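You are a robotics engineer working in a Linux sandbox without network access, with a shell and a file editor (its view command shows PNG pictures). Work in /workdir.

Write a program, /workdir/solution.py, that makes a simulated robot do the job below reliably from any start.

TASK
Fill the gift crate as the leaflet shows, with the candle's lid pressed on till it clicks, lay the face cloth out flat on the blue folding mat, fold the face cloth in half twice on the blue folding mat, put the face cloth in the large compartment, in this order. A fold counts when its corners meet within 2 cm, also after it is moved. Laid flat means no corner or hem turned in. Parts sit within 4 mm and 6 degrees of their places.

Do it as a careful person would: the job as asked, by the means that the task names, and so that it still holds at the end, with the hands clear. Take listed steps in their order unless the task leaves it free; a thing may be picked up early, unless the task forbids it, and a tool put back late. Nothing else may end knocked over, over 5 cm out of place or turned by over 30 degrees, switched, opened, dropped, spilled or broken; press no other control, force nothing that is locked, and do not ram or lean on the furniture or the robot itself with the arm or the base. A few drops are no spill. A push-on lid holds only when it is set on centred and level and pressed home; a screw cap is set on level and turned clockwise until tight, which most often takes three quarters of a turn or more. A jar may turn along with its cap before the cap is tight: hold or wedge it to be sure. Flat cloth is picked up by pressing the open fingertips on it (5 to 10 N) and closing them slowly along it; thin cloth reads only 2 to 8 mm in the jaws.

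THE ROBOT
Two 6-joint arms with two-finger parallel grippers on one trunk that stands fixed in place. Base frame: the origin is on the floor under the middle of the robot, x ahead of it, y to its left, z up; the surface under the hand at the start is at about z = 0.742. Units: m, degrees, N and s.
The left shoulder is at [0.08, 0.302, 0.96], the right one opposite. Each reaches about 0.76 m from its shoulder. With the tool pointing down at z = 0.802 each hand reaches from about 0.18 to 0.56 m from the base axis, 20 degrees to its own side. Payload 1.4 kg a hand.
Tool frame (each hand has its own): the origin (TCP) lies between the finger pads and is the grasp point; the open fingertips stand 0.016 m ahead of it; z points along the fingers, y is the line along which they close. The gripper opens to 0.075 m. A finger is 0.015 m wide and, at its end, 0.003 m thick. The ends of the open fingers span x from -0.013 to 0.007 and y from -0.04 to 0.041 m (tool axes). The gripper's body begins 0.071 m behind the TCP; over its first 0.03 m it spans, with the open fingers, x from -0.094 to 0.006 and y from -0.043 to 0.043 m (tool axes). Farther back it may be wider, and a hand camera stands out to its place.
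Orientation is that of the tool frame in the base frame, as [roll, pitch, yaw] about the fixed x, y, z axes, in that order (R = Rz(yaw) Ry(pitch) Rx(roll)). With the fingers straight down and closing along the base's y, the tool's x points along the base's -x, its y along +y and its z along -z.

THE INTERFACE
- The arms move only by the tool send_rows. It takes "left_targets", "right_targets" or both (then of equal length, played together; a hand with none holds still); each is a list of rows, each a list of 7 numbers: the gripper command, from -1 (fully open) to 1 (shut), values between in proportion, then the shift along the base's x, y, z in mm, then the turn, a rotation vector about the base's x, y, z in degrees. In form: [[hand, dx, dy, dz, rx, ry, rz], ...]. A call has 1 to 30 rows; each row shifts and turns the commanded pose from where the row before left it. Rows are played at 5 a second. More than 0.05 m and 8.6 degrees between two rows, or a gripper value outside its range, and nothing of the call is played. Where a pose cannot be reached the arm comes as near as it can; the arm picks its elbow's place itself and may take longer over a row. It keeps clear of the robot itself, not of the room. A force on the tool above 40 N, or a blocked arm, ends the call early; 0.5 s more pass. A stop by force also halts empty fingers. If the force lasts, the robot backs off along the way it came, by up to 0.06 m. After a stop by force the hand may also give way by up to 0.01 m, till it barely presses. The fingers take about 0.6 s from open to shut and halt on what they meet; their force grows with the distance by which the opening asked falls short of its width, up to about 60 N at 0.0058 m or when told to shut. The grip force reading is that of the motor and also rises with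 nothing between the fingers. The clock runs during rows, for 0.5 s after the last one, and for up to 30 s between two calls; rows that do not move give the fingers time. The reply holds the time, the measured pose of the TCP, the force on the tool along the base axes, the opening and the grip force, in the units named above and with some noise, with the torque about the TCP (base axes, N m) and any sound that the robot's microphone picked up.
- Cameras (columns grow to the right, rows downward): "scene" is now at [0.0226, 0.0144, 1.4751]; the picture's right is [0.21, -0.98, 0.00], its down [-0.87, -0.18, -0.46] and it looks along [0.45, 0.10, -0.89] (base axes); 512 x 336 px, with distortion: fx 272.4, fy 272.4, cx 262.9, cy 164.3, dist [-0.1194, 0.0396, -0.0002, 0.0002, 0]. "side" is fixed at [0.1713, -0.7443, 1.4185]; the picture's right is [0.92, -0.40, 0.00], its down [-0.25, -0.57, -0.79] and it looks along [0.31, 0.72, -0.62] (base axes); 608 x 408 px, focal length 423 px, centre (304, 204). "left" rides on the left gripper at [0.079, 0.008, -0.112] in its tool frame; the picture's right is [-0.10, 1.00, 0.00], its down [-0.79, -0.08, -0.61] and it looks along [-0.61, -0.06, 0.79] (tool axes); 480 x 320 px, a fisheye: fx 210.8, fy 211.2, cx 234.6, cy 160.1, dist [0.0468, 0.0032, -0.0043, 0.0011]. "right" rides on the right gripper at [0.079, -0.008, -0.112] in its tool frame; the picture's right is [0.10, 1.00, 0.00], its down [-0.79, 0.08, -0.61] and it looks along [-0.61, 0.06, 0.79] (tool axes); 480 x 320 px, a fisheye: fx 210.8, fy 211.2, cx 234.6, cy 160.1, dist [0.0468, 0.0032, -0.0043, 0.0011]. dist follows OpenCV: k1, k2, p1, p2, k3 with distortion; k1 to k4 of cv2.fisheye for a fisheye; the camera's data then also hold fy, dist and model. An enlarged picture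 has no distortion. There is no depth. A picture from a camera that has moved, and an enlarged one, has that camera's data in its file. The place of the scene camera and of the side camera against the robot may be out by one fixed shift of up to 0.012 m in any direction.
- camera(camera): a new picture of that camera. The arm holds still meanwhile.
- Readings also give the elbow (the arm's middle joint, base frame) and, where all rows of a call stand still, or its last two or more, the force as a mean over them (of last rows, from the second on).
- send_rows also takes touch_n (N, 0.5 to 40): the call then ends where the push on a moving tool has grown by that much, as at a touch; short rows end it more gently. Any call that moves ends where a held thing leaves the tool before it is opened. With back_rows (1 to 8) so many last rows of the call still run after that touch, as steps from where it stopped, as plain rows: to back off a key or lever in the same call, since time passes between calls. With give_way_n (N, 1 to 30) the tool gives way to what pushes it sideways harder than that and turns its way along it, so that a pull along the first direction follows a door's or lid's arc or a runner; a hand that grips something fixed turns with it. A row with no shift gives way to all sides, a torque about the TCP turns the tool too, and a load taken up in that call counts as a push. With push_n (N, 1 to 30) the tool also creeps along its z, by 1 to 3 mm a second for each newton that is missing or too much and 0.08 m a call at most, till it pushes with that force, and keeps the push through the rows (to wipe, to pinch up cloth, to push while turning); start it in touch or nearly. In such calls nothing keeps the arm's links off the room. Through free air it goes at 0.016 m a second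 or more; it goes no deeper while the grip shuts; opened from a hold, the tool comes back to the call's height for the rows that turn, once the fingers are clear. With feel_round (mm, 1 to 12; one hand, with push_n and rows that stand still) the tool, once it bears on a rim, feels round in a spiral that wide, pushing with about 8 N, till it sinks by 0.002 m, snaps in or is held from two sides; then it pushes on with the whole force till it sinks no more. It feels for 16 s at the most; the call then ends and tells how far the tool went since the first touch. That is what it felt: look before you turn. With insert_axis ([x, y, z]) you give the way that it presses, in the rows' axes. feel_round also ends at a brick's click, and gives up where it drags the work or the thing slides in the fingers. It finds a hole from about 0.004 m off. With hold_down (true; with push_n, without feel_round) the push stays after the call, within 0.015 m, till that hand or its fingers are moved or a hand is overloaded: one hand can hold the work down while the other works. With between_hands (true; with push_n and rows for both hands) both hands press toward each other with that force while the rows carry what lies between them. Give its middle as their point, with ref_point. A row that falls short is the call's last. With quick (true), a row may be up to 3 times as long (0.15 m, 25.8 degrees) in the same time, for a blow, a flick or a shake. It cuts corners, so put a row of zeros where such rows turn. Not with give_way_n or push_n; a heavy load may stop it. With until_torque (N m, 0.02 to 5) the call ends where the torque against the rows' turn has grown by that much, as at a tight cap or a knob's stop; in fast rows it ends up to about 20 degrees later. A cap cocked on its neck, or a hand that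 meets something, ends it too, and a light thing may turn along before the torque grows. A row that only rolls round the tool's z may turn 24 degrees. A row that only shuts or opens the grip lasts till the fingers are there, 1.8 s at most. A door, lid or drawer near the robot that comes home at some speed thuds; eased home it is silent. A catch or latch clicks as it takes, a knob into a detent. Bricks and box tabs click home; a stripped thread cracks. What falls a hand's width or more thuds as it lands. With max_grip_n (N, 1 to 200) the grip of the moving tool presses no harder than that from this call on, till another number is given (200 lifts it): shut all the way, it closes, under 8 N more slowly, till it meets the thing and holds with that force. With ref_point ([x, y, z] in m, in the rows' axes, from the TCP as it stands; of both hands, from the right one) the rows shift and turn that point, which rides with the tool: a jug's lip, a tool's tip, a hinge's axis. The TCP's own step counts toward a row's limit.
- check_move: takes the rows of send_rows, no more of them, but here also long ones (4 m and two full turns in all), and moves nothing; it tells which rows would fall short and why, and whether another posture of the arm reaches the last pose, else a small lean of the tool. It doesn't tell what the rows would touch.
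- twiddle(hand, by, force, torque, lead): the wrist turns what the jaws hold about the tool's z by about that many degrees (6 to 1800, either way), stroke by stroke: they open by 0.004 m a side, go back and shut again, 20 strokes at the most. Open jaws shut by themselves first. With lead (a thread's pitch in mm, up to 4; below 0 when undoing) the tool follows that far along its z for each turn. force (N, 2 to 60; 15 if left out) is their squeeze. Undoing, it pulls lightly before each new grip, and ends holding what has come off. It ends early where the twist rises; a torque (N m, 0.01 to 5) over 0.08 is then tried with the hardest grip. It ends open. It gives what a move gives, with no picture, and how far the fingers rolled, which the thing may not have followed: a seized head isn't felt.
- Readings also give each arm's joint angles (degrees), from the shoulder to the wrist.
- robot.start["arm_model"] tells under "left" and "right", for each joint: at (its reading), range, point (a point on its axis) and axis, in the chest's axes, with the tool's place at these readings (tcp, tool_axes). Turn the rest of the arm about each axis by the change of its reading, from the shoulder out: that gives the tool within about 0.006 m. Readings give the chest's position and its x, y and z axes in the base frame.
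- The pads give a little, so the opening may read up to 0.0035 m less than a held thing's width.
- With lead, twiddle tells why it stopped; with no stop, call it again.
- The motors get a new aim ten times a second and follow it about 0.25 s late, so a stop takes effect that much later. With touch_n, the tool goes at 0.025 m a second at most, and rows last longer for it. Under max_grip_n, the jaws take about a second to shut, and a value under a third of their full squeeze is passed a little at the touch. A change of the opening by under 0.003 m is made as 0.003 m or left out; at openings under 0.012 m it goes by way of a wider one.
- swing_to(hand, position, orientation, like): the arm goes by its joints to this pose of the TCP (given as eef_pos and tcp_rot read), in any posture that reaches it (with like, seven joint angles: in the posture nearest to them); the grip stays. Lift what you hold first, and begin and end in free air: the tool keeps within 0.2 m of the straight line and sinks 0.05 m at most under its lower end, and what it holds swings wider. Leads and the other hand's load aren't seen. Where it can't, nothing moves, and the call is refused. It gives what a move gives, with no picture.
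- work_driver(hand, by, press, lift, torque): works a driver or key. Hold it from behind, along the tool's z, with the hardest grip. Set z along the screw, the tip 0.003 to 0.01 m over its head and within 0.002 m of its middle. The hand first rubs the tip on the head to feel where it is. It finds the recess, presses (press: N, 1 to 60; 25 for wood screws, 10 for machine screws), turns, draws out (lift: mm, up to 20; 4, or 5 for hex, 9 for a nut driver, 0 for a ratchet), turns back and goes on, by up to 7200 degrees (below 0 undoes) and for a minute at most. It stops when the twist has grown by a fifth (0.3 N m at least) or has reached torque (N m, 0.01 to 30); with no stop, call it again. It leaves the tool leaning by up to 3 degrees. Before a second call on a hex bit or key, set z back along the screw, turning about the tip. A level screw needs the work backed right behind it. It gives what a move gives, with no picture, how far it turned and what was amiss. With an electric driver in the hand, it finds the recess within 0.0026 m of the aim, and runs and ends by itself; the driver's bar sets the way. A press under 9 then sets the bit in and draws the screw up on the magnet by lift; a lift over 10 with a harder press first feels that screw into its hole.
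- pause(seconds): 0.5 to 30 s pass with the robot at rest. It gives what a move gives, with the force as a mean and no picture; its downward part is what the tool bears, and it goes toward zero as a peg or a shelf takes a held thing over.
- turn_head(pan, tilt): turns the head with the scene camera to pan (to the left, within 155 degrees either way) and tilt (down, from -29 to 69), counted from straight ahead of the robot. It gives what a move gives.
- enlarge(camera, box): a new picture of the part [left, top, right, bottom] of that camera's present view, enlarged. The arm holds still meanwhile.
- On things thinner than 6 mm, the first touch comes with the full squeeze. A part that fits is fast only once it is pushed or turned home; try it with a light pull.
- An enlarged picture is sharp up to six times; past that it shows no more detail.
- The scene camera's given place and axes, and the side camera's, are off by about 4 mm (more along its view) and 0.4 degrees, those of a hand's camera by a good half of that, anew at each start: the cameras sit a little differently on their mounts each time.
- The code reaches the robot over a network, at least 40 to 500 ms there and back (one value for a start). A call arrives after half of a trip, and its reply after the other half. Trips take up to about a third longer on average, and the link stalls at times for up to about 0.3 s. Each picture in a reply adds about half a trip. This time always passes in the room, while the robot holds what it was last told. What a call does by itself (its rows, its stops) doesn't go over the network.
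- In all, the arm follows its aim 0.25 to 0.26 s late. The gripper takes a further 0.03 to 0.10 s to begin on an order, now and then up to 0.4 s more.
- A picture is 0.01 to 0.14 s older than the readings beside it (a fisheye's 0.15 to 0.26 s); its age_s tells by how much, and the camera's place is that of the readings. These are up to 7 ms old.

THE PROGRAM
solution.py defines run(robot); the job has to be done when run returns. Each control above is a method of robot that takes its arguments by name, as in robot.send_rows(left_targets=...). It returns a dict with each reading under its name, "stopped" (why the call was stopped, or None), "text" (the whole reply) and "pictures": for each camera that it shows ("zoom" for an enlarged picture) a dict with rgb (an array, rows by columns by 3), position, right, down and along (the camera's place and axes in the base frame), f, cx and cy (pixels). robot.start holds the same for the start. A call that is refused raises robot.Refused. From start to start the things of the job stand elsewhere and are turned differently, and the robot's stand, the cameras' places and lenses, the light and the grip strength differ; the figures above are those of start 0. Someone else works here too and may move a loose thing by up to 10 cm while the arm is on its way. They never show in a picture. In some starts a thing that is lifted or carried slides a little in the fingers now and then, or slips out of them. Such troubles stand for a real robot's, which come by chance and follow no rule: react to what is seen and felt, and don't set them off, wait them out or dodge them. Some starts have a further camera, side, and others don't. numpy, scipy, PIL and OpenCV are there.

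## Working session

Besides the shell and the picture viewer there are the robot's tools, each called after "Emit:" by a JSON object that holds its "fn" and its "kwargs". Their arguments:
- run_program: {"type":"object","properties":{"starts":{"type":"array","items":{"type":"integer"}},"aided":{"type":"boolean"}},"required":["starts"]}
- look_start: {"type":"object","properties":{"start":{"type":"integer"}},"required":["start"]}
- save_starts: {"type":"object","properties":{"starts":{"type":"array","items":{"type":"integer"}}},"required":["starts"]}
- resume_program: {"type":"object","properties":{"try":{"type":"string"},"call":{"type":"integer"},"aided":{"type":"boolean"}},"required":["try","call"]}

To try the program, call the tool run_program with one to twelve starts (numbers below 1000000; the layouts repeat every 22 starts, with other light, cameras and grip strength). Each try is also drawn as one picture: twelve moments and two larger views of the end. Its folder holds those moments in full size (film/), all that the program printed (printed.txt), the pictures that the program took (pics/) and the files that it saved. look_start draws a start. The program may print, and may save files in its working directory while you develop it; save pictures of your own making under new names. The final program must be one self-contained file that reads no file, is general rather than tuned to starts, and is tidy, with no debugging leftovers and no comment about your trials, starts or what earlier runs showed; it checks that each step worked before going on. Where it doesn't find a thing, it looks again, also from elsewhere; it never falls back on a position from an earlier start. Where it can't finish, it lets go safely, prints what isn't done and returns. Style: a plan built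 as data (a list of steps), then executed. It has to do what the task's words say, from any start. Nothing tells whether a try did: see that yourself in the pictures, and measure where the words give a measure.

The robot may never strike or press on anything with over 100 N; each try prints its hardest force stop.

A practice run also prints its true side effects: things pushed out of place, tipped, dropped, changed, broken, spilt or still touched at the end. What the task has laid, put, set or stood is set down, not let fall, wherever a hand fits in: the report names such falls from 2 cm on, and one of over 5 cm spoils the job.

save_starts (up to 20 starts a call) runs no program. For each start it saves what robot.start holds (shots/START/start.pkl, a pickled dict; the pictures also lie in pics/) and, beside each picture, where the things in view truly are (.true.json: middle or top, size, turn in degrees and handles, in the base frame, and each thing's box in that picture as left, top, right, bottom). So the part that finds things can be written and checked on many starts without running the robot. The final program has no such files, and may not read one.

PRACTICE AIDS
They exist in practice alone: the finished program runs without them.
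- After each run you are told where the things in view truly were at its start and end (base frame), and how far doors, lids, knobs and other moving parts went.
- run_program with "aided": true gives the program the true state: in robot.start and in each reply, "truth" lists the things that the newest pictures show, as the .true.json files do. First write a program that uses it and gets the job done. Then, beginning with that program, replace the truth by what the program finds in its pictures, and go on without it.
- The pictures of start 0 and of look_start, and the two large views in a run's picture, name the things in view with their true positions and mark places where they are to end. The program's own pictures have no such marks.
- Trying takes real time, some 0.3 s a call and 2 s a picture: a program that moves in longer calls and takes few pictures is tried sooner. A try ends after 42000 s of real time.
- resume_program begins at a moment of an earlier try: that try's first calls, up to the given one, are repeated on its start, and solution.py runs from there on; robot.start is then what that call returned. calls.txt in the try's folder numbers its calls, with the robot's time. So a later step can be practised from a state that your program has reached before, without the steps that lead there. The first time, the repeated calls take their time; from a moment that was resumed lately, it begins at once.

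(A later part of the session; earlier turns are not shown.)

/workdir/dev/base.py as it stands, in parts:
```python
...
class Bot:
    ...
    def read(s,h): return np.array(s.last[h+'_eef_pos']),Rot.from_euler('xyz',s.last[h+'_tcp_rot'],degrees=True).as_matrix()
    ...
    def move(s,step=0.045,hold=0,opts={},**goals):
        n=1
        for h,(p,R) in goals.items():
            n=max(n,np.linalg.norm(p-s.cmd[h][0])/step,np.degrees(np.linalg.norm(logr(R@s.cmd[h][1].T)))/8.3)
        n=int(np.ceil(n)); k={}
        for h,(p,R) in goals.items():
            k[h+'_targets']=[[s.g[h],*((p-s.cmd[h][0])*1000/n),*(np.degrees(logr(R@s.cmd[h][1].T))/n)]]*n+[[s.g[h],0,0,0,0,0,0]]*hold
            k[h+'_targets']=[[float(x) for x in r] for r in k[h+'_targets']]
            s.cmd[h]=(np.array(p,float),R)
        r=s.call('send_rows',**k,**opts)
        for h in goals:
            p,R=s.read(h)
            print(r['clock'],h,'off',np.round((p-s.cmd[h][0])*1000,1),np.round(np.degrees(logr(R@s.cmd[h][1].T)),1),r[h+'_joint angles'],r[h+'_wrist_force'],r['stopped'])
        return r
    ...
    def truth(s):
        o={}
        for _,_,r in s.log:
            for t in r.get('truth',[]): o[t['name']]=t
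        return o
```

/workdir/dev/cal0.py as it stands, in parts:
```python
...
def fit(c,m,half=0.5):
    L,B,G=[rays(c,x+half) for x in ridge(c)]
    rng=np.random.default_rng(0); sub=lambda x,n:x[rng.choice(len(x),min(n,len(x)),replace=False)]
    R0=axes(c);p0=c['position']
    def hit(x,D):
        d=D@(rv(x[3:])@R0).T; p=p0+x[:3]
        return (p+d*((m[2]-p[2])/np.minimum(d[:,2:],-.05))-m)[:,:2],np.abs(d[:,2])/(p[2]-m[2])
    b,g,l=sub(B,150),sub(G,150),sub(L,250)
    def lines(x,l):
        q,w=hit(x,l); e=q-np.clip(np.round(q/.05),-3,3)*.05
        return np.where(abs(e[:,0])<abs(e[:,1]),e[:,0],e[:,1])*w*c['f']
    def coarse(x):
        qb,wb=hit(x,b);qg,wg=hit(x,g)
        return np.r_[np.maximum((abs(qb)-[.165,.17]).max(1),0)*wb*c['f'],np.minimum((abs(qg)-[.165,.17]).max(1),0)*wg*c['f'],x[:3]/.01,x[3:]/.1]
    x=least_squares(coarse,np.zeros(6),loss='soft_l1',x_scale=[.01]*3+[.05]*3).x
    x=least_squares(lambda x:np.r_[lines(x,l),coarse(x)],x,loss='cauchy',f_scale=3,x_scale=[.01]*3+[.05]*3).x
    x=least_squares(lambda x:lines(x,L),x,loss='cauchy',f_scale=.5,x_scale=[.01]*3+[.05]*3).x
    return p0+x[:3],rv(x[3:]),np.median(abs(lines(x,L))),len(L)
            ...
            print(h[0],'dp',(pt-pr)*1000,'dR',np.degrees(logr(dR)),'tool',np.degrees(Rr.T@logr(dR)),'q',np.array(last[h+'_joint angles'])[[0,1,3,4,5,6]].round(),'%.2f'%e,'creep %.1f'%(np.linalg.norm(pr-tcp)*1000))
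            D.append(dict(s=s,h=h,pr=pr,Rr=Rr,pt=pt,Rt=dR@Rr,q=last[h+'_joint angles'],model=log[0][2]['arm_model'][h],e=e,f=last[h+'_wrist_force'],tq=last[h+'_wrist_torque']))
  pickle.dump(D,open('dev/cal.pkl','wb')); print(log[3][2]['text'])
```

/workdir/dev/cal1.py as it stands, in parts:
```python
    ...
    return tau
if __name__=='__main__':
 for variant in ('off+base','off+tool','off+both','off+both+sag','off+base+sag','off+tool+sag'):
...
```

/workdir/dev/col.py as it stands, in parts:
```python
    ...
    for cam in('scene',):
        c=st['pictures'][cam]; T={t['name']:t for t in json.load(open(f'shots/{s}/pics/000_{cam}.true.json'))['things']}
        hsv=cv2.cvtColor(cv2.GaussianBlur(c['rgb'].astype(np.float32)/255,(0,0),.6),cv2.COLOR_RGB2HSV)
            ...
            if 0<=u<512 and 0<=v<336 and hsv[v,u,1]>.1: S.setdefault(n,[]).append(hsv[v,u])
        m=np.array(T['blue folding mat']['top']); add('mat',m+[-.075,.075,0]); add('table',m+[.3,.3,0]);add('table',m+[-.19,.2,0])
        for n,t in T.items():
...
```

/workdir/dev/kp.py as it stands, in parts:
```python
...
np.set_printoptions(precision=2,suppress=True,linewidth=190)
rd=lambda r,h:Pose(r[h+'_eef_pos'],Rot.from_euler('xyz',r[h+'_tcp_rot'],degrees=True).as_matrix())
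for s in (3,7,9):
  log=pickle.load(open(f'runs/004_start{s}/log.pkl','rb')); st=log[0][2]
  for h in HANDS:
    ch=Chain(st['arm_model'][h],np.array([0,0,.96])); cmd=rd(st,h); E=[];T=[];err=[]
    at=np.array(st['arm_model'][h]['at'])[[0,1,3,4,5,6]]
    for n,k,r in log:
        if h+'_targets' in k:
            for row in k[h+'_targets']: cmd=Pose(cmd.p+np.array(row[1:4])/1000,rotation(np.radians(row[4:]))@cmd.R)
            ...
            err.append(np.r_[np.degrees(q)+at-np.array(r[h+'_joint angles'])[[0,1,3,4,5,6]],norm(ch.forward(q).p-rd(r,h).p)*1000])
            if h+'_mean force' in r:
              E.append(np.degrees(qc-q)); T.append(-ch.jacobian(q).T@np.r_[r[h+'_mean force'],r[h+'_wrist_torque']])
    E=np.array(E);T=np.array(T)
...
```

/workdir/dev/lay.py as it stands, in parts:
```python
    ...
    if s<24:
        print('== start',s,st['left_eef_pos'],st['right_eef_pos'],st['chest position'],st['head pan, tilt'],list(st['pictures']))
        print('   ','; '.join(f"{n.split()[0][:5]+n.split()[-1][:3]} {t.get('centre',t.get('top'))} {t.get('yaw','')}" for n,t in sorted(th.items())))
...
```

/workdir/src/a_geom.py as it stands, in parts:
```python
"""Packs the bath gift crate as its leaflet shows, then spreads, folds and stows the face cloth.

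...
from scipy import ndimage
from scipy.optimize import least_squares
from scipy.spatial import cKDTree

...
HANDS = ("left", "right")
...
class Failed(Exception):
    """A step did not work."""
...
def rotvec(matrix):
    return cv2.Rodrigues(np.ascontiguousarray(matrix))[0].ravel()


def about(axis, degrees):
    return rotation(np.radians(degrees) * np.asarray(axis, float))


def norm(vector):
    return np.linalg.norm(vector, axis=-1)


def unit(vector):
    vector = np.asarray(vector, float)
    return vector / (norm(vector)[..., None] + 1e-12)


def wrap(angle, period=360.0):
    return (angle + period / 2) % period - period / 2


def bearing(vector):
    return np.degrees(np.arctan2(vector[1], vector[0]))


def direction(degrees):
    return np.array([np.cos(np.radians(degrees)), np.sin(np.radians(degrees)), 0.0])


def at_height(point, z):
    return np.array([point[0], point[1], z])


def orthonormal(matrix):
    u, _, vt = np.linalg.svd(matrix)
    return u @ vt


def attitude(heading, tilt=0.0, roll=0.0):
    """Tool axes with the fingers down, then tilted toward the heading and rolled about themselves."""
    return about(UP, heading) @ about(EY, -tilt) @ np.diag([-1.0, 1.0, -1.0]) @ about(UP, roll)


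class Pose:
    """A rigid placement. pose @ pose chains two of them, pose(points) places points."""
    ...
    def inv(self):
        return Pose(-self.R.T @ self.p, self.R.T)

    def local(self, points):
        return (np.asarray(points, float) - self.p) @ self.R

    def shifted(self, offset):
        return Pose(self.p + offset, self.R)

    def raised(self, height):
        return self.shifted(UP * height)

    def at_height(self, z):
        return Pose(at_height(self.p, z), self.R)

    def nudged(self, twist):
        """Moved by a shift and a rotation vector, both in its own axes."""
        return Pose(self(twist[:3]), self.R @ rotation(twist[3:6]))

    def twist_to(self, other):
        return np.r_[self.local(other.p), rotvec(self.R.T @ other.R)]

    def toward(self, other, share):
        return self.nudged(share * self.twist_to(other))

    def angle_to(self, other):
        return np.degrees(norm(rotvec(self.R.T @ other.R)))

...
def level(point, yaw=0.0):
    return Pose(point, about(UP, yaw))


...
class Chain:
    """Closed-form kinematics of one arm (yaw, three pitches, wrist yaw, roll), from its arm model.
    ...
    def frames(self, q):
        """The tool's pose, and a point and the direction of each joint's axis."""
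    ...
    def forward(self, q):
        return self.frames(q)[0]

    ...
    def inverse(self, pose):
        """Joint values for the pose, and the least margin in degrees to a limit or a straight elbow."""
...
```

```bash
cd /workdir; cat > src/b_view.py <<'E'


# ---------------------------------------------------------------- pictures

TABLE_Z = 0.740
MAT_Z = 0.742
MAT_HALF = np.array([0.165, 0.170])
GRID_PITCH = 0.05

# hue and its tolerance in degrees, least and greatest saturation, least brightness
COLOURS = {
    "mat": (214, 14, 0.30, 0.80, 0.15),
    "table": (130, 45, 0.06, 0.33, 0.22),
    "cloth": (341, 14, 0.17, 0.75, 0.18),
}


def square(size):
    return np.ones((size, size), np.uint8)


def grow(mask, size):
    return cv2.dilate(mask.astype(np.uint8), square(size)) > 0


def shrink(mask, size):
    return cv2.erode(mask.astype(np.uint8), square(size)) > 0


def largest_blob(mask):
    count, labels, stats, _ = cv2.connectedComponentsWithStats(mask.astype(np.uint8))
    return labels == 1 + np.argmax(stats[1:, 4]) if count > 1 else mask > 0


def pixels_of(mask):
    return np.argwhere(mask)[:, ::-1].astype(float)


def thin_out(rows, count):
    return rows[np.random.default_rng(0).permutation(len(rows))[:count]]


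class View:
    """A picture with its lens and the pose of its camera (x right, y down, z ahead)."""

    def __init__(self, picture, pose=None):
        self.rgb = picture["rgb"].astype(np.float32) / 255
        self.size = np.array(self.rgb.shape[1::-1])
        self.focal = np.array([picture["f"], picture.get("fy", picture["f"])])
        self.centre = np.array([picture["cx"], picture["cy"]]) - 0.5
        self.lens, self.dist = picture.get("model"), picture.get("dist")
        self.reported = Pose(picture["position"],
                             orthonormal(np.c_[picture["right"], picture["down"], picture["along"]]))
        self.pose = pose or self.reported
        self.smooth = cv2.GaussianBlur(self.rgb, (0, 0), 0.9)
        self.hsv = cv2.cvtColor(self.smooth, cv2.COLOR_RGB2HSV)

    def _stretch(self, r):
        k, s = self.dist, r * r
        if self.lens == "fisheye":
            return 1 + s * (k[0] + s * (k[1] + s * (k[2] + s * k[3])))
        return 1 + s * (k[0] + s * k[1]) if self.lens == "radial" else np.ones_like(r)

    def image_of(self, local):
        """Pixels of points given in the camera's axes."""
        across = norm(local[..., :2])[..., None] + 1e-12
        ahead = local[..., 2:]
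        r = np.arctan2(across, ahead) if self.lens == "fisheye" else across / np.maximum(ahead, 1e-3)
        return local[..., :2] / across * r * self._stretch(r) * self.focal + self.centre

    def project(self, points):
        return self.image_of(self.pose.local(points))

    def local_rays(self, pixels):
        flat = (np.asarray(pixels, float) - self.centre) / self.focal
        seen = r = norm(flat)[..., None] + 1e-12
        for _ in range(8 if self.lens else 0):
            r = seen / self._stretch(r)
        angle = r if self.lens == "fisheye" else np.arctan(r)
        return np.concatenate([flat / seen * np.sin(angle), np.cos(angle)], -1)

    def on_plane(self, pixels, z):
        return meet_plane(self.pose, self.local_rays(pixels), z)

    def contains(self, pixels, border=0):
        return ((pixels >= border) & (pixels <= self.size - 1 - border)).all(-1)

    def lookup(self, image, pixels):
        """The nearest pixel's value, and zero outside the picture."""
        at = np.clip(np.rint(pixels), 0, self.size - 1).astype(int)
        return image[at[..., 1], at[..., 0]] * self.contains(pixels)

    def mask(self, colour):
        hue, tolerance, least, most, darkest = COLOURS[colour]
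        h, s, v = cv2.split(self.hsv)
        return (np.abs(wrap(h - hue)) < tolerance) & (s > least) & (s <= most) & (v > darkest)


def meet_plane(camera, local_rays, z):
    rays = local_rays @ camera.R.T
    return camera.p + rays * ((z - camera.p[2]) / np.minimum(rays[..., 2:], -0.03))


def solve(residuals, scale, start=None, spread=1.0, loss="cauchy", rounds=25):
    """Robust least squares over parameters of the given typical sizes."""
    scale = np.asarray(scale, float)
    first = np.zeros(len(scale)) if start is None else start / scale
    return scale * least_squares(lambda x: residuals(x * scale), first, loss=loss, f_scale=spread,
                                 max_nfev=rounds, xtol=1e-4, ftol=1e-5).x


# ---------------------------------------------------------------- the mat

def mat_features(view):
    """Pixels on the mat's grid lines, just inside its border, and on the table just outside it."""
    region = largest_blob(grow(shrink(grow(view.mask("mat"), 9), 17), 9))
    outside = shrink(view.mask("table"), 5) & grow(region, 25)
    down, right = np.gradient(cv2.GaussianBlur(view.rgb[..., 0], (0, 0), 1.3))
    mixed, across = np.gradient(right)
    along = np.gradient(down, axis=0)
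    curve = (across + along) / 2 - np.hypot((across - along) / 2, mixed)
    ridge = (curve < -0.009) & shrink(region, 5)
    angle = 0.5 * np.arctan2(2 * mixed[ridge], (across - along)[ridge]) + np.pi / 2
    normal = np.c_[np.cos(angle), np.sin(angle)]
    step = -normal * ((np.c_[right[ridge], down[ridge]] * normal).sum(1) / curve[ridge])[:, None]
    lines = (pixels_of(ridge) + step)[np.abs(step).max(1) < 0.55]
    return lines, pixels_of(region & ~shrink(region, 17)), pixels_of(outside)


def locate_camera(view, mat, shift=0.01, turn=5.0):
    """The camera's pose from its picture of the mat, or None; view.pose is off by about shift and turn."""
    lines, inside, outside = (view.local_rays(thin_out(pixels, count))
                              for pixels, count in zip(mat_features(view), (900, 150, 150)))
    if len(lines) < 250:
        return None
    guess, scale = mat.inv() @ view.pose, np.repeat([shift, np.radians(turn)], 3)

    def landing(twist, rays):
        camera = guess.nudged(twist)
        points = meet_plane(camera, rays, 0.0)
        return points[:, :2], view.focal[0] / norm(points - camera.p)

    def off_grid(twist, rays):
        points, pixels_per_metre = landing(twist, rays)
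        off = points - np.clip(np.rint(points / GRID_PITCH), -3, 3) * GRID_PITCH
        return np.where(np.abs(off[:, 0]) < np.abs(off[:, 1]), off[:, 0], off[:, 1]) * pixels_per_metre

    def off_border(twist):
        points, pixels_per_metre = landing(twist, np.r_[inside, outside])
        beyond = (np.abs(points) - MAT_HALF).max(1) * pixels_per_metre
        return np.r_[np.maximum(beyond[:len(inside)], 0), np.minimum(beyond[len(inside):], 0), twist / scale]

    def off_both(twist):
        return np.r_[off_grid(twist, lines[:250]), off_border(twist)]

    best, least = None, np.inf
    for trust in (8.0, 1.0):
        twist = solve(lambda x: np.r_[off_border(x), trust * x / scale], scale, loss="soft_l1")
        twist = solve(off_both, scale, twist, spread=3.0)
        twist = solve(lambda x: np.r_[off_grid(x, lines), 0.2 * x / scale], scale, twist, spread=0.4)
        misfit = np.minimum(np.abs(off_both(twist)), 2).mean()
        if np.median(np.abs(off_grid(twist, lines))) < 0.25 and misfit < least - 0.01:
            best, least = twist, misfit
        if least < 0.25:
            break
    return None if best is None or np.abs(best / scale).max() > 3.5 else mat @ guess.nudged(best)


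def rough_mat(view):
    """Where the mat lies by the outline of its blue, or None."""
    pixels = pixels_of(view.mask("mat"))
    points = view.on_plane(pixels, MAT_Z)
    near = np.zeros(view.rgb.shape[:2], bool)
    near[tuple(pixels[(points[:, 0] < 0.85) & (np.abs(points[:, 1]) < 0.7)].T[::-1].astype(int))] = True
    region = largest_blob(grow(shrink(grow(near, 5), 17), 13))
    if region.sum() < 1500:
        return None
    centre, size, yaw = cv2.minAreaRect(view.on_plane(pixels_of(region), MAT_Z)[:, :2].astype(np.float32))
    return level(at_height(centre, MAT_Z), wrap(yaw, 90)) if 0.29 < min(size) and max(size) < 0.38 else None
E
cat > src/d_rig.py <<'E'


# ---------------------------------------------------------------- the robot

FULL_OPENING = 0.075


def read_pose(reply, hand):
    roll, pitch, yaw = reply[hand + "_tcp_rot"]
    return Pose(reply[hand + "_eef_pos"], about(UP, yaw) @ about(EY, pitch) @ about(EX, roll))


class Arm:
    """One arm: its readings, its standing command, and the map from readings to true poses.

    The map has zero errors of the joints, sag of the pitch joints under the hand's weight,
    a shift of the arm's base, and the seat of the hand camera.
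    """

    PRIOR = np.r_[np.radians([0.7, 0.7, 0.7, 4, 1.5, 4]), 0.01, 0.01, 0.06,
                  [0.015] * 3, [0.004] * 3, np.radians([0.3] * 3)]
    USUAL = np.r_[np.zeros(8), 0.09, np.zeros(9)]

    def __init__(self, hand, start):
        self.hand = hand
        self.chain = Chain(start["arm_model"][hand], np.array(start["chest position"]))
        self.update(start)
        self.command = self.reading
        self.width = FULL_OPENING
        self.lens = View(start["pictures"][hand])
        self.nominal_mount = self.reading.inv() @ self.lens.reported
        self.errors = self.USUAL.copy()
        self.sightings = []

    def update(self, reply):
        self.reading = read_pose(reply, self.hand)
        self.opening = reply[self.hand + "_opening"]
        self.force = np.array(reply.get(self.hand + "_mean force", reply[self.hand + "_wrist_force"]))

    def _bend(self, q, errors):
        pose, points, axes = self.chain.frames(q)
        levers = np.cross(axes[1:4], pose((-0.04, 0, -0.13)) - points[1:4]) @ -UP
        return errors[:6] + np.r_[0, errors[6:9] * (levers - (0.35, 0.25, 0.07)), 0, 0]

    def _true(self, q, errors):
        return self.chain.forward(q + self._bend(q, errors)).shifted(errors[9:12])

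    def true_pose(self, reading):
        return self._true(self.chain.inverse(reading)[0], self.errors)

    def joints_for(self, pose):
        """Motor angles that bring the tool truly to the pose, and the margin left in degrees."""
        q, margin = self.chain.inverse(pose.shifted(-self.errors[9:12]))
        q = q - self._bend(q - self.errors[:6], self.errors)
        limits = self.chain.limits
        return q, min(margin, np.degrees(min((q - limits[:, 0]).min(), (limits[:, 1] - q).min())))

    @property
    def pose(self):
        return self.true_pose(self.reading)

    @property
    def aim(self):
        return self.true_pose(self.command)

    @property
    def mount(self):
        return self.nominal_mount.nudged(self.errors[12:])

    def learn(self, reading, camera):
        """Refits the map with one more true camera pose."""
        self.sightings.append((self.chain.inverse(reading)[0], camera))
        noise = np.repeat([0.0006, np.radians(0.15)], 3)

        def misfit(errors):
            back = self.nominal_mount.nudged(errors[12:]).inv()
            return np.concatenate([self._true(q, errors).twist_to(seen @ back) / noise for q, seen in self.sightings]
                                  + [(errors - self.USUAL) / self.PRIOR])

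        self.errors = solve(misfit, self.PRIOR, self.errors, spread=3.0, loss="soft_l1", rounds=4)


class Rig:
    """Moves the arms to true poses and takes pictures with known camera poses."""

    def __init__(self, robot):
        self.robot = robot
        self.arms = {hand: Arm(hand, robot.start) for hand in HANDS}
        self.head = View(robot.start["pictures"]["scene"])
        self.head_seat = Pose()
        self.reply = robot.start

    def call(self, control, **arguments):
        reply = getattr(self.robot, control)(**arguments)
        if "left_eef_pos" in reply:
            self.reply = reply
            for arm in self.arms.values():
                arm.update(reply)
        return reply

    def turn_head(self, pan, tilt):
        self.call("turn_head", pan=float(pan), tilt=float(tilt))
        self.head = self.look("scene")
        return self.head

    def place_camera(self, camera, view):
        if camera == "scene":
            view.pose = view.reported @ self.head_seat
        else:
            arm = self.arms[camera]
            view.reading = view.reported @ arm.nominal_mount.inv()
            view.pose = arm.true_pose(view.reading) @ arm.mount
        return view

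    def look(self, camera, at=None, margin=0.0):
        """A picture of the camera's whole view, or an enlarged one of the points `at` with a margin."""
        if at is None:
            return self.place_camera(camera, View(self.call("camera", camera=camera)["pictures"][camera]))
        if camera == "scene":
            lens = self.place_camera(camera, self.head)
        else:
            lens = self.arms[camera].lens
            lens.pose = self.arms[camera].pose @ self.arms[camera].mount
        at = np.atleast_2d(at)
        pixels, pad = lens.project(at), (margin * lens.focal[0] / norm(at - lens.pose.p))[:, None]
        low = np.clip((pixels - pad).min(0), 0, lens.size - 30)
        high = np.clip((pixels + pad).max(0), low + 30, lens.size)
        reply = self.call("enlarge", camera=camera, box=[int(x) for x in (*low, *high)])
        return self.place_camera(camera, View(reply["pictures"]["zoom"]))

    def play(self, commands, rest=0, **options):
        """Sends each hand through a list of motor poses, and then lets it stand for `rest` rows."""
        rows = {}
        for hand, poses in commands.items():
            arm = self.arms[hand]
            grip = float(np.clip(1 - 2 * arm.width / FULL_OPENING, -1, 1))
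            rows[hand] = [[grip, *((b.p - a.p) * 1000).tolist(), *np.degrees(rotvec(b.R @ a.R.T)).tolist()]
                          for a, b in zip([arm.command] + poses, poses)] + [[grip] + [0.0] * 6] * rest
        count = max(len(r) for r in rows.values())
        for first in range(0, count, 30):
            reply = self.call("send_rows", **{hand + "_targets": r[first:first + 30] for hand, r in rows.items()},
                              **options)
            if reply["stopped"]:
                for hand in commands:
                    self.arms[hand].command = self.arms[hand].reading
                return reply["stopped"]
        for hand, poses in commands.items():
            if poses:
                self.arms[hand].command = poses[-1]
        return None

    def move(self, paths, speed=0.22, rest=0, **options):
        """Moves the hands together through their lists of true poses; returns why it stopped early, if it did."""
        paths = {hand: [self.arms[hand].aim] + (path if isinstance(path, list) else [path])
                 for hand, path in paths.items()}
        commands = {hand: [] for hand in paths}
        for leg in range(1, max(len(path) for path in paths.values())):
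            ends = {hand: (path[min(leg - 1, len(path) - 1)], path[min(leg, len(path) - 1)])
                    for hand, path in paths.items()}
            count = int(np.ceil(max(max(norm(b.p - a.p) / (0.2 * speed), a.angle_to(b) / 7.8, 0.1)
                                    for a, b in ends.values())))
            for hand, (a, b) in ends.items():
                arm = self.arms[hand]
                commands[hand] += [arm.chain.forward(arm.joints_for(a.toward(b, i / count))[0])
                                   for i in range(1, count + 1)]
        return self.play(commands, rest, **options)

    def grip(self, widths, rows=1, **options):
        for hand, width in widths.items():
            self.arms[hand].width = width
        return self.play({hand: [] for hand in widths}, rows, **options)
E
cat > dev/rig.py <<'E'
"""dev helpers: load src as one module, record calls, replay them"""
import os
for k in('OMP_NUM_THREADS','OPENBLAS_NUM_THREADS'): os.environ[k]='1'
import glob,sys,types,pickle,time,traceback,numpy as np,cv2
np.set_printoptions(precision=4,suppress=True,linewidth=200)
def load(src='/workdir/src'):
    m=types.ModuleType('sol'); sys.modules['sol']=m
    for f in sorted(glob.glob(src+'/*.py')): exec(compile(open(f).read(),f,'exec'),m.__dict__)
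    return m
def pack(r):
    r=dict(r); r['pictures']={k:{**p,'rgb':cv2.imencode('.png',p['rgb'],[cv2.IMWRITE_PNG_COMPRESSION,1])[1]} for k,p in r['pictures'].items()}; return r
def unpack(r):
    r=dict(r); r['pictures']={k:{**p,'rgb':cv2.imdecode(p['rgb'],1)} for k,p in r['pictures'].items()}; return r
class Rec:
    def __init__(s,robot):
        s.r=robot; s.start=robot.start; s.Refused=robot.Refused; s.n=0; s.clock=s.start.get('clock',0); s.truth={}
        s.f=open('calls.pkl','wb'); s.t=open('log.txt','w'); s.t0=time.time(); s._save('start',{},s.start)
    def _save(s,name,k,r):
        for t in r.get('truth',[]): s.truth[t['name']]=t
        pickle.dump((name,k,pack(r)),s.f); s.f.flush()
    def log(s,*a): print(f'[{s.n} {s.clock:.0f}s]',*a,file=s.t,flush=True)
    def __getattr__(s,name):
        if name.startswith('__'): raise AttributeError(name)
        def f(**k):
            r=getattr(s.r,name)(**k); s.n+=1; s.clock=r.get('clock',s.clock); s._save(name,k,r)
            extra=[l for l in r['text'].split('\n') if not l.startswith(('left_','right_','clock','chest','head','left joints','right joints','taken')) and 'times; it' not in l]
            if r['stopped'] or extra: s.log('  !',name,r['stopped'],extra)
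            return r
        return f
def calls(d):
    f=open(d+'/calls.pkl','rb'); o=[]
    while True:
        try: o.append(pickle.load(f))
        except Exception: return o
def guarded(fn):
    def run(robot):
        rec=Rec(robot)
        try: fn(rec)
        except Exception: rec.log(traceback.format_exc()); print('EXC',traceback.format_exc()[-200:])
        rec.log('END wall %.0f cpu %.0f'%(time.time()-rec.t0,time.process_time()))
    return run
E
cat > dev/show.py <<'E'
# show.py rundir out cols scale calls(e.g. 5-20,33)
import sys; sys.path.insert(0,'/workdir/dev')
from rig import *
def sheet(ims,out,cols,w=512,h=340):
    M=np.zeros((h*((len(ims)+cols-1)//cols),w*cols,3),np.uint8)
    for k,(n,im) in enumerate(ims):
        s=min(w/im.shape[1],h/im.shape[0]); im=cv2.resize(im,(int(im.shape[1]*s),int(im.shape[0]*s)),interpolation=cv2.INTER_AREA if s<1 else cv2.INTER_CUBIC)
        cv2.putText(im,str(n),(3,14),0,.5,(255,255,255),3);cv2.putText(im,str(n),(3,14),0,.5,(255,0,0),1)
        M[k//cols*h:k//cols*h+im.shape[0],k%cols*w:k%cols*w+im.shape[1]]=im
    cv2.imwrite(out,M[...,::-1])
if __name__=='__main__':
    cols=int(sys.argv[1]); sc=float(sys.argv[2]); ims=[]
    for a in sys.argv[3:]:
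        d,sel=a.split(':'); C=calls('/workdir/runs/'+d.replace('_','_start'))
        for part in sel.split(','):
            x=[int(v) for v in part.split('-')]
            for i in range(x[0],min(x[-1]+1,len(C))):
                for k,p in unpack(C[i][2])['pictures'].items(): ims.append((f'{d} #{i}',p['rgb']))
    sheet(ims,'/workdir/view/a.png',cols,int(512*sc),int(340*sc)); print(len(ims))
E
cat > dev/exp1.py <<'E'
from rig import *
S=load(); globals().update({k:v for k,v in S.__dict__.items() if not k.startswith('__')})
def park(h): return Pose([.22,.55*SIDE[h],.98],attitude(45*SIDE[h],10))
def setup(rec,hands=HANDS):
    g=Rig(rec); log=rec.log
    g.move({h:park(h) for h in HANDS})
    v=g.turn_head(0,54); m=rough_mat(v)
    z=g.look('scene',m([[a*.18,b*.19,0] for a in(-1,1) for b in(-1,1)]))
    cam=locate_camera(z,m,.015,1.5)
    seen=z.reported@cam.inv()@m
    mat=level(at_height(z.on_plane(z.project(seen.p),MAT_Z),MAT_Z),seen.yaw)
    g.head_seat=z.reported.inv()@mat@m.inv()@cam
    log('mat',mat.p,mat.yaw,rec.truth['blue folding mat']['top'])
    tm=level(rec.truth['blue folding mat']['top']); g.head_seat=z.reported.inv()@tm@m.inv()@cam; mat=tm
    for h in hands:
        a=g.arms[h]; s=SIDE[h]; b=bearing(mat.p-a.chain.base); d=direction(b)
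        for back,up,tilt,turn in((.08,.15,15,0),(.06,.13,15,45),(.06,.13,15,-45),(-.03,.16,40,0)):
            P=Pose(mat.p-back*d+up*UP,attitude(b,tilt,turn))
            while a.joints_for(P)[1]<3: P=P.shifted(-.01*d)
            g.move({h:P},rest=1); v=g.look(h); c=locate_camera(v,mat)
            if c is None: log('no fix'); continue
            log(h,'innov',(v.pose@a.mount.inv()).twist_to(c@a.mount.inv())*np.repeat([1000,57.3],3)); a.learn(v.reading,c)
        if len(hands)>1: g.move({h:park(h)})
    return g,mat
def side(rec,P,hw=70):
    v=View(rec.start['pictures']['side']); u=v.project(np.array(P,float)); u=np.clip(u,[hw,hw*.67],v.size-[hw,hw*.67])
    rec.enlarge(camera='side',box=[int(x) for x in(u[0]-hw,u[1]-hw*.67,u[0]+hw,u[1]+hw*.67)])
def geometry(rec):
    g,mat=setup(rec,['right']); a=g.arms['right']; log=rec.log; T=rec.truth; h='right'
    def st(tag):
        q=a.chain.inverse(a.reading)[0]; qc=a.chain.inverse(a.command)[0]
        log(tag,'q',np.degrees(q).round(2),'cmd-q',np.degrees(qc-q).round(2),'p',a.pose.p,'F',a.force,g.reply[h+'_wrist_torque'],a.opening)
    tips=lambda:a.pose([[0,.045,.02],[0,-.045,.02],[0,.045,-.02],[0,-.045,-.02]])
    g.look(h,tips(),.005)
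    ins=np.array(T['cork insert']['centre']); cr=np.array(T['gift crate']['centre'])
    g.look('scene',ins,.11)
    for dx,dy in((.1,.08),(.1,-.08),(-.1,.08),(-.1,-.08)): g.look('scene',cr+[dx,dy,0],.075)
    g.look('scene',T['crate divider']['centre'],.11)
    g.move({h:Pose(ins+[-.045,0,.10],attitude(0,25))},rest=1); g.look(h); g.look(h,[ins+[0,.1,0],ins-[0,.1,0]],.03)
    g.move({h:Pose(cr+[.11,0,.08],attitude(0,5))},rest=1); g.look(h)
    for s in(1,-1): g.look(h,cr+[.065,.093*s,0],.03)
    P=Pose([.40,-.0,.95],attitude(90,80,90)); log(a.joints_for(P)[1])
    g.move({h:[Pose([.42,-.1,.95],attitude(40,30)),P]},rest=1); g.look('scene',P([0,0,-.04]),.085);g.grip({h:0}); g.look('scene',P([0,0,-.04]),.085)
    P=Pose([.40,-.0,.95],attitude(90,80,-55)); log(a.joints_for(P)[1])
    g.move({h:P},rest=1); g.look('scene',P([0,0,-.04]),.085)
    P=Pose([.40,-.0,.95],attitude(90,80,35)); a.width=.04
    g.move({h:P},rest=1); g.look('scene',P([0,0,-.04]),.085)
    P=Pose([.40,-.0,.95],attitude(90,80,-35))
    g.move({h:P},rest=1); g.look('scene',P([0,0,-.04]),.085)
    a.width=0
    P=Pose(mat.p+[-.03,-.08,.06],attitude(45,15)); g.move({h:[P.raised(.05),P]}); st('arrive'); g.look(h,tips(),.005)
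    for i in range(3): g.call('pause',seconds=.5); st('pause')
    q0=a.chain.inverse(a.command)[0]
    for d in(.5,1,1.3,1.5,1.7,1.4,1.1,.8,.5,.2,-.1,-.4,-.6,0,.3,.6,1):
        g.play({h:[a.chain.forward(q0+np.radians(d))]}); st('step %.1f'%d)
    for tilt in(0,35):
        P=Pose(mat.p+[-.05,-.1,.016],attitude(45,tilt)); g.move({h:P.raised(.04)})
        for d in(12,6,2,-2,-6,-10,-15,-20,-10,0,10):
            g.move({h:P.raised(d/1000)},speed=.06,rest=2); st('tilt %d z %d'%(tilt,d))
    g.move({h:P.raised(.02)},rest=2);st('pre'); keep=a.command
    log(g.move({h:P.raised(-.02)},speed=.05,touch_n=4)); st('touch')
    g.play({h:[]},3); st('still'); g.move({h:P.raised(.02)},rest=2); st('back')
    g.move({h:P.raised(.003)},rest=2); st('near')
    log(g.play({h:[]},10,push_n=10)); st('push');g.play({h:[]},3); st('still'); g.move({h:P.raised(.02)},rest=2); st('back')
def pinch(g,rec,targets,width=.04,press=.007):
    for h in targets: g.arms[h].width=width
    g.move({h:[P.raised(.10),P.raised(.02)] for h,P in targets.items()})
    g.move({h:P.raised(-press) for h,P in targets.items()},speed=.06,rest=2)
    for h in targets: a=g.arms[h]; rec.log(h,'pressed',(a.pose.p-targets[h].p)*1000,a.force); g.look(h)
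    rows=[[float(x),0,0,0,0,0,0] for x in np.linspace(1-2*width/.075,1,6)[1:]]
    g.call('send_rows',**{h+'_targets':rows for h in targets})
    for h in targets: a=g.arms[h]; a.width=0; rec.log(h,'shut',a.opening,a.force); g.look(h)
def tipdown(a,p,heading,tilt0=10):
    for tilt in range(tilt0,55,5):
        R=attitude(heading,tilt); tip=np.array([.007 if tilt>3 else -.003,0,.016]); P=Pose(p-R@tip,R)
        if min(a.joints_for(P.raised(z))[1] for z in(-.01,.1))>3: return P
    raise Failed('reach')
def cloth(rec):
    g,mat=setup(rec); log=rec.log; L,R=g.arms['left'],g.arms['right']
    def see(P=None,m=.25):
        P=mat.p if P is None else P
        g.look('scene',P,m); side(rec,P,110); t=rec.truth['face cloth']; log('cloth',t['own_corners'],t['top_z'],t['lies_open'],L.opening,R.opening); return np.array(t['own_corners'])
    c=see(rec.truth['face cloth']['centre'],.16)
    cen=np.array(rec.truth['face cloth']['centre'])
    p=c[3]+.02*unit(cen-c[3]); P=tipdown(L,at_height(p,TABLE_Z),0)
    pinch(g,rec,{'left':P})
    Q=Pose(mat.p+[-.02,.12,.06],attitude(-20,20)); g.move({'left':[P.raised(.04),Q]},speed=.15); c=see(); g.look('left')
    cen=np.array(rec.truth['face cloth']['centre'])
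    p=c[2]+.02*unit(cen-c[2]); P=tipdown(R,at_height(p,MAT_Z),45)
    pinch(g,rec,{'right':P})
    x,y=mat.p[:2]
    both=lambda x,z,w,t=25:{h:Pose([x,y+SIDE[h]*w/2,z],attitude(-SIDE[h]*35,t)) for h in HANDS}
    g.move({h:g.arms[h].aim.raised(.15) for h in HANDS}); see()
    g.move(both(x-.02,1.05,.2,40));see([x,y,.9]); 
    for w in(.23,.25):
        g.move(both(x-.02,1.05,w,40),rest=2);see([x,y,.9]); log(L.force,R.force)
    g.move(both(x+.08,1.03,.24,50));see([x,y,.9]); 
    g.move(both(x-.02,.86,.24,30),speed=.12);see(); 
    g.move(both(x-.13,.765,.24,20),speed=.12);see(); 
    g.grip({h:.04 for h in HANDS}); g.move({h:[g.arms[h].aim.raised(.12),park(h)] for h in HANDS}); see(m=.18)
@guarded
def run(rec):
    (geometry if abs(rec.truth['cork insert']['centre'][0]-.632)<.001 else cloth)(rec)
E
cat > solution.py <<'E'
import sys; sys.path.insert(0,'/workdir/dev')
from exp1 import run
E
python3 - <<'E'
import sys; sys.path.insert(0,'dev')
from exp1 import *
log=pickle.load(open('runs/004_start9/log.pkl','rb')); mat=level([.48,.015,.742])
a=Arm('right',log[0][2])
for n,k,r in log:
    if n=='camera' and k['camera']=='scene': m=rough_mat(View(r['pictures']['scene'])); print(m.p,m.yaw)
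    if n=='camera' and k['camera']=='right':
        v=View(r['pictures']['right']); rd=v.reported@a.nominal_mount.inv(); v.pose=a.true_pose(rd)@a.mount
        t=time.time(); c=locate_camera(v,mat); t1=time.time()
        print((v.pose@a.mount.inv()).twist_to(c@a.mount.inv())*np.repeat([1000,57.3],3),end=' '); a.learn(rd,c); print('%.2f %.2f'%(t1-t,time.time()-t1))
for r in (90,-55,35,-35): print(a.joints_for(Pose([.40,-.0,.95],attitude(90,80,r)))[1])
E
```

```text
[0.4813 0.0079 0.742 ] 0.07208579033613205
[-0.9114 -9.6662  4.2142  2.2927  4.1126 -1.4942] 0.04 0.02
[ 0.2842 -4.6636  1.6201 -0.0349  0.3155 -1.1204] 0.03 0.02
[-0.2839 -0.7191 -0.2305 -0.0383  0.034   0.7589] 0.03 0.03Traceback (most recent call last):
  File "<stdin>", line 10, in <module>
TypeError: unsupported operand type(s) for @: 'NoneType' and 'Pose'
```

```bash
cd /workdir; python3 - <<'E'
import re
s=open('src/b_view.py').read()
a=s.index('def solve('); b=s.index('# ---------------------------------------------------------------- the mat')
s=s[:a]+'''def solve(residuals, scale, start=None, spread=1.0, rounds=8, usual=0.0):
    """Least squares that discounts residuals beyond `spread`; a parameter `scale` off `usual` costs one unit."""
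    scale = np.asarray(scale, float)
    eye = np.eye(len(scale))
    x = np.zeros(len(scale)) if start is None else (start - usual) / scale
    for _ in range(rounds):
        now = residuals(usual + x * scale)
        slope = np.stack([residuals(usual + (x + 1e-5 * e) * scale) - now for e in eye], 1) / 1e-5
        weighted = slope.T / (1 + (now / spread) ** 2) * (np.abs(slope).max(1) < 1e4)
        step = np.linalg.solve(weighted @ slope + eye, -weighted @ now - x)
        x = x + step
        if np.abs(step).max() < 2e-3:
            break
    return usual + x * scale


'''+s[b:]
s=s.replace('''np.minimum(beyond[len(inside):], 0), twist / scale]''','''np.minimum(beyond[len(inside):], 0)]''')
s=s.replace('''    for trust in (8.0, 1.0):
        twist = solve(lambda x: np.r_[off_border(x), trust * x / scale], scale, loss="soft_l1")
        twist = solve(off_both, scale, twist, spread=3.0)
        twist = solve(lambda x: np.r_[off_grid(x, lines), 0.2 * x / scale], scale, twist, spread=0.4)
''','''    for freedom in (0.1, 0.01, 0.5):
        twist = solve(off_border, scale * freedom, spread=6.0)
        twist = solve(off_both, scale * 0.2, twist, spread=3.0)
        twist = solve(lambda x: off_grid(x, lines), scale * 3, twist, spread=0.4)
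''')
open('src/b_view.py','w').write(s)
s=open('src/d_rig.py').read()
s=s.replace(''' for q, seen in self.sightings]
                                  + [(errors - self.USUAL) / self.PRIOR])''',''' for q, seen in self.sightings])''')
s=s.replace('spread=3.0, loss="soft_l1", rounds=4)','spread=6.0, rounds=3, usual=self.USUAL)')
open('src/d_rig.py','w').write(s)
s=open('src/a_geom.py').read().replace('from scipy.optimize import least_squares\n','');open('src/a_geom.py','w').write(s)
E
python3 - <<'E'
import sys; sys.path.insert(0,'dev')
from exp1 import *
np.set_printoptions(precision=1)
for s,mp in((9,[.48,.015,.742]),(3,[.43,.115,.742])):
 log=pickle.load(open(f'runs/004_start{s}/log.pkl','rb')); mat=level(mp)
 for h in HANDS:
  a=Arm(h,log[0][2])
  for n,k,r in log:
    if n=='camera' and k['camera']==h:
        v=View(r['pictures'][h]); rd=v.reported@a.nominal_mount.inv(); v.pose=a.true_pose(rd)@a.mount
        t=time.time(); c=locate_camera(v,mat); t1=time.time()
        if c is None: print('none'); continue
        print((v.pose@a.mount.inv()).twist_to(c@a.mount.inv())*np.repeat([1000,57.3],3),end=' '); a.learn(rd,c); print('%.2f %.2f'%(t1-t,time.time()-t1))
for r in (90,-55,35,-35): print(a.joints_for(Pose([.40,-.0,.95],attitude(90,80,r)))[1])
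E
```

```text
[ 4.3  8.5 -1.6 -2.9  2.2  3.3] 0.02 0.01
[ 1.   4.3  2.  -0.2 -0.1 -0.2] 0.02 0.02
[ 0.1  0.3  0.1  0.  -0.  -0.1] 0.02 0.02
[-1.2 -2.8  1.5  0.2 -0.2 -0.1] 0.01 0.05
[ 1.1  0.9  0.8 -0.1  0.1  0.3] 0.02 0.06
[ 0.3  0.2  0.7 -0.1  0.1  0.2] 0.02 0.07
[ 0.7  0.4  0.9  0.2 -0.1  0.2] 0.02 0.08
[ 1.2 -0.2  0.6 -0.1  0.3  0.1] 0.02 0.10
[-2.4  0.6 -0.7 -0.2 -0.3 -0.1] 0.02 0.10
[-0.9 -9.7  4.2  2.3  4.1 -1.5] 0.02 0.01
[ 0.4 -2.9 -0.   0.2  0.1  0.2] 0.02 0.02
[-0.1 -0.4 -0.3  0.   0.   0.1] 0.02 0.02
[ 0.7 -1.1  0.6  0.2  0.1 -0.3] 0.02 0.05
[ 1.5  2.5  1.4 -0.2  0.2  0.2] 0.02 0.06
[ 0.6  0.7  1.2 -0.1  0.1  0.1] 0.01 0.07
[-1.3 -1.4  1.3 -0.   0.1 -0.1] 0.02 0.08
[ 0.7  0.4  0.6 -0.   0.2 -0.2] 0.01 0.09
[-2.7  0.2 -0.9  0.1 -0.2 -0.1] 0.01 0.10
[-1.1 -0.8 -0.4 -0.3 -0.2  0. ] 0.02 0.11
[-1.1  1.3 -0.6 -0.1 -0.2 -0.2] 0.02 0.12
[ 0.   0.8 -0.3 -0.1 -0.1  0.1] 0.02 0.13
[-0.6  0.6 -2.6 -0.  -0.2  0.2] 0.01 0.15
[ 2.2 -1.8  0.3  0.  -2.1  1.4] 0.02 0.01
[-0.4  2.1  0.9 -0.3  0.  -0.3] 0.01 0.02
[-0.   0.1  0.1 -0.1 -0.  -0.1] 0.01 0.02
[ 0.2 -2.5  0.8  0.2 -0.1 -0.2] 0.02 0.05
[ 1.5 -0.   0.3 -0.   0.   0.4] 0.01 0.06
[ 0.4 -0.1  0.3 -0.   0.   0.3] 0.01 0.07
[-0.3  0.8  0.1  0.2 -0.1  0.1] 0.01 0.08
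[-0.7 -0.5  0.1 -0.1  0.   0.1] 0.01 0.09
[-1.2  0.2 -0.3 -0.  -0.1  0.1] 0.01 0.10
[ 1.3 -7.4  3.4  1.2  0.4 -2.8] 0.02 0.01
[-0.8 -1.   1.2 -0.1  0.1 -0.2] 0.02 0.02
[-0.  -0.1  0.2 -0.   0.  -0.1] 0.01 0.02
[ 0.8 -1.2  0.4  0.1 -0.  -0.2] 0.02 0.03
[ 1.4 -2.1  0.8  0.2  0.2  0.4] 0.01 0.06
[ 0.9 -0.5  0.9  0.   0.2  0.2] 0.02 0.07
[-2.2 -2.6  2.5  0.4  0.1  0.2] 0.02 0.08
[ 0.6 -0.4  1.   0.2  0.3 -0.1] 0.02 0.09
[-1.6 -0.2 -0.5  0.  -0.2  0.1] 0.02 0.10
[-1.1 -0.8 -0.6 -0.1 -0.  -0.2] 0.02 0.11
[-1.3 -0.4 -0.5 -0.1 -0.3 -0.2] 0.01 0.12
[-0.3 -0.1 -1.4 -0.1 -0.2  0.2] 0.02 0.13
[-1.6 -0.2 -2.9 -0.3 -0.4  0.3] 0.01 0.14
19.24268505341148
24.11622205091887
20.85221049139254
23.67273535376669
```

Emit:
{"fn": "run_program", "kwargs": {"starts": [3,15,14], "aided": true}}

```text
start 3: the program ran to its end; ended at 121 s after 90 calls; force stops 1, the hardest at 51 N; side effects: none; picture: runs/005_start3/film.png
truly, at the start (base frame, m): crate divider middle [0.36, -0.335, 0.771], turned 7.0 degrees; cork insert middle [0.632, -0.236, 0.753], turned -86.0 degrees; shower gel bottle middle [0.53, 0.546, 0.781], turned -115.0 degrees; lotion bottle middle [0.652, 0.186, 0.781], turned -167.0 degrees; lip balm stick middle [0.662, 0.047, 0.774], turned 157.0 degrees; bath salts jar middle [0.465, 0.551, 0.771], turned 179.0 degrees; travel candle middle [0.49, 0.371, 0.762], turned -37.0 degrees; candle lid middle [0.644, 0.48, 0.746], turned -135.0 degrees; face cloth middle [0.331, 0.354, 0.763], its own corners [[0.355, 0.427, 0.743], [0.283, 0.362, 0.743], [0.308, 0.214, 0.745], [0.428, 0.409, 0.745]], 33% lying open; blue folding mat top [0.43, 0.115, 0.742], turned -90.0 degrees; large compartment top [0.395, -0.18, 0.745], turned -90.0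 degrees; divider holder middle [0.36, -0.335, 0.748], turned 7.0 degrees; gift crate middle [0.43, -0.18, 0.763], turned -90.0 degrees
truly, at the end (base frame, m): crate divider middle [0.36, -0.335, 0.771], turned 7.0 degrees; cork insert middle [0.632, -0.236, 0.753], turned -86.0 degrees; shower gel bottle middle [0.53, 0.546, 0.781], turned -115.0 degrees; lotion bottle middle [0.652, 0.186, 0.781], turned -167.0 degrees; lip balm stick middle [0.662, 0.047, 0.774], turned 157.0 degrees; bath salts jar middle [0.465, 0.551, 0.771], turned 179.0 degrees; travel candle middle [0.49, 0.371, 0.762], turned -37.0 degrees; candle lid middle [0.644, 0.48, 0.746], turned -135.0 degrees; face cloth middle [0.331, 0.354, 0.763], its own corners [[0.355, 0.427, 0.743], [0.283, 0.362, 0.743], [0.308, 0.214, 0.745], [0.428, 0.409, 0.745]], 33% lying open; blue folding mat top [0.43, 0.115, 0.742], turned -90.0 degrees; large compartment top [0.395, -0.18, 0.745], turned -90.0 degrees; gift crate middle [0.43, -0.18, 0.763], turned -90.0 degrees; divider holder middle [0.36, -0.335, 0.748], turned 7.0 degrees; leaflet middle [0.806, -0.029, 0.873], turned -86.0 degrees

start 15: the program ran to its end; ended at 82 s after 63 calls; force stops 0; side effects: none; picture: runs/005_start15/film.png
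truly, at the start (base frame, m): crate divider middle [0.37, -0.395, 0.771], turned 25.0 degrees; cork insert middle [0.616, -0.265, 0.753], turned -85.0 degrees; shower gel bottle middle [0.654, 0.181, 0.781], turned 132.0 degrees; lotion bottle middle [0.712, 0.244, 0.781], turned 22.0 degrees; lip balm stick middle [0.694, 0.373, 0.774], turned -142.0 degrees; bath salts jar middle [0.471, 0.449, 0.771], turned -6.0 degrees; travel candle middle [0.496, 0.292, 0.762], turned 90.0 degrees; candle lid middle [0.591, 0.34, 0.746], turned -40.0 degrees; face cloth middle [0.313, 0.328, 0.762], its own corners [[0.33, 0.402, 0.743], [0.26, 0.329, 0.743], [0.316, 0.188, 0.745], [0.394, 0.396, 0.746]], 33% lying open; blue folding mat top [0.43, 0.065, 0.742], turned -90.0 degrees; large compartment top [0.395, -0.23, 0.745], turned -90.0 degrees; gift crate middle [0.43, -0.23, 0.763], turned -90.0 degrees; divider holder middle [0.37, -0.395, 0.748], turned 25.0 degrees
truly, at the end (base frame, m): crate divider middle [0.37, -0.395, 0.771], turned 25.0 degrees; cork insert middle [0.616, -0.265, 0.753], turned -85.0 degrees; shower gel bottle middle [0.654, 0.181, 0.781], turned 132.0 degrees; lotion bottle middle [0.712, 0.244, 0.781], turned 22.0 degrees; lip balm stick middle [0.694, 0.373, 0.774], turned -142.0 degrees; bath salts jar middle [0.471, 0.449, 0.771], turned -6.0 degrees; travel candle middle [0.496, 0.292, 0.762], turned 90.0 degrees; candle lid middle [0.591, 0.34, 0.746], turned -40.0 degrees; face cloth middle [0.404, 0.195, 0.759], its own corners [[0.493, 0.191, 0.763], [0.33, 0.218, 0.745], [0.525, 0.221, 0.745], [0.265, 0.23, 0.776]], 32% lying open; blue folding mat top [0.43, 0.065, 0.742], turned -90.0 degrees; large compartment top [0.395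, -0.23, 0.745], turned -90.0 degrees; divider holder middle [0.37, -0.395, 0.748], turned 25.0 degrees

start 14: the program ran to its end; ended at 75 s after 63 calls; force stops 1, the hardest at 45 N; side effects: none; picture: runs/005_start14/film.png
truly, at the start (base frame, m): crate divider middle [0.392, -0.524, 0.771], turned 2.0 degrees; cork insert middle [0.672, -0.359, 0.753], turned -127.0 degrees; shower gel bottle middle [0.507, 0.294, 0.781], turned 132.0 degrees; lotion bottle middle [0.398, 0.392, 0.781], turned 53.0 degrees; lip balm stick middle [0.633, 0.007, 0.774], turned 132.0 degrees; bath salts jar middle [0.485, 0.393, 0.771], turned 82.0 degrees; travel candle middle [0.631, 0.369, 0.762], turned -114.0 degrees; candle lid middle [0.639, 0.213, 0.746], turned 31.0 degrees; face cloth middle [0.338, 0.249, 0.76], its own corners [[0.361, 0.32, 0.743], [0.282, 0.263, 0.743], [0.314, 0.106, 0.745], [0.436, 0.311, 0.744]], 36% lying open; blue folding mat top [0.43, -0.035, 0.742], turned -90.0 degrees; large compartment top [0.395, -0.33, 0.745], turned -90.0 degrees; gift crate middle [0.43, -0.33, 0.763], turned -90.0 degrees
truly, at the end (base frame, m): crate divider middle [0.392, -0.524, 0.771], turned 2.0 degrees; cork insert middle [0.672, -0.359, 0.753], turned -127.0 degrees; shower gel bottle middle [0.507, 0.294, 0.781], turned 132.0 degrees; lotion bottle middle [0.398, 0.392, 0.781], turned 53.0 degrees; lip balm stick middle [0.633, 0.007, 0.774], turned 132.0 degrees; bath salts jar middle [0.485, 0.393, 0.771], turned 82.0 degrees; travel candle middle [0.631, 0.369, 0.762], turned -114.0 degrees; candle lid middle [0.639, 0.213, 0.746], turned 31.0 degrees; face cloth middle [0.436, 0.122, 0.75], its own corners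 [[0.523, 0.229, 0.743], [0.289, 0.212, 0.744], [0.407, -0.033, 0.745], [0.462, -0.016, 0.762]], 62% lying open; blue folding mat top [0.43, -0.035, 0.742], turned -90.0 degrees; large compartment top [0.395, -0.33, 0.745], turned -90.0 degrees; divider holder middle [0.392, -0.524, 0.748], turned 2.0 degrees; gift crate middle [0.43, -0.33, 0.763], turned -90.0 degrees
```

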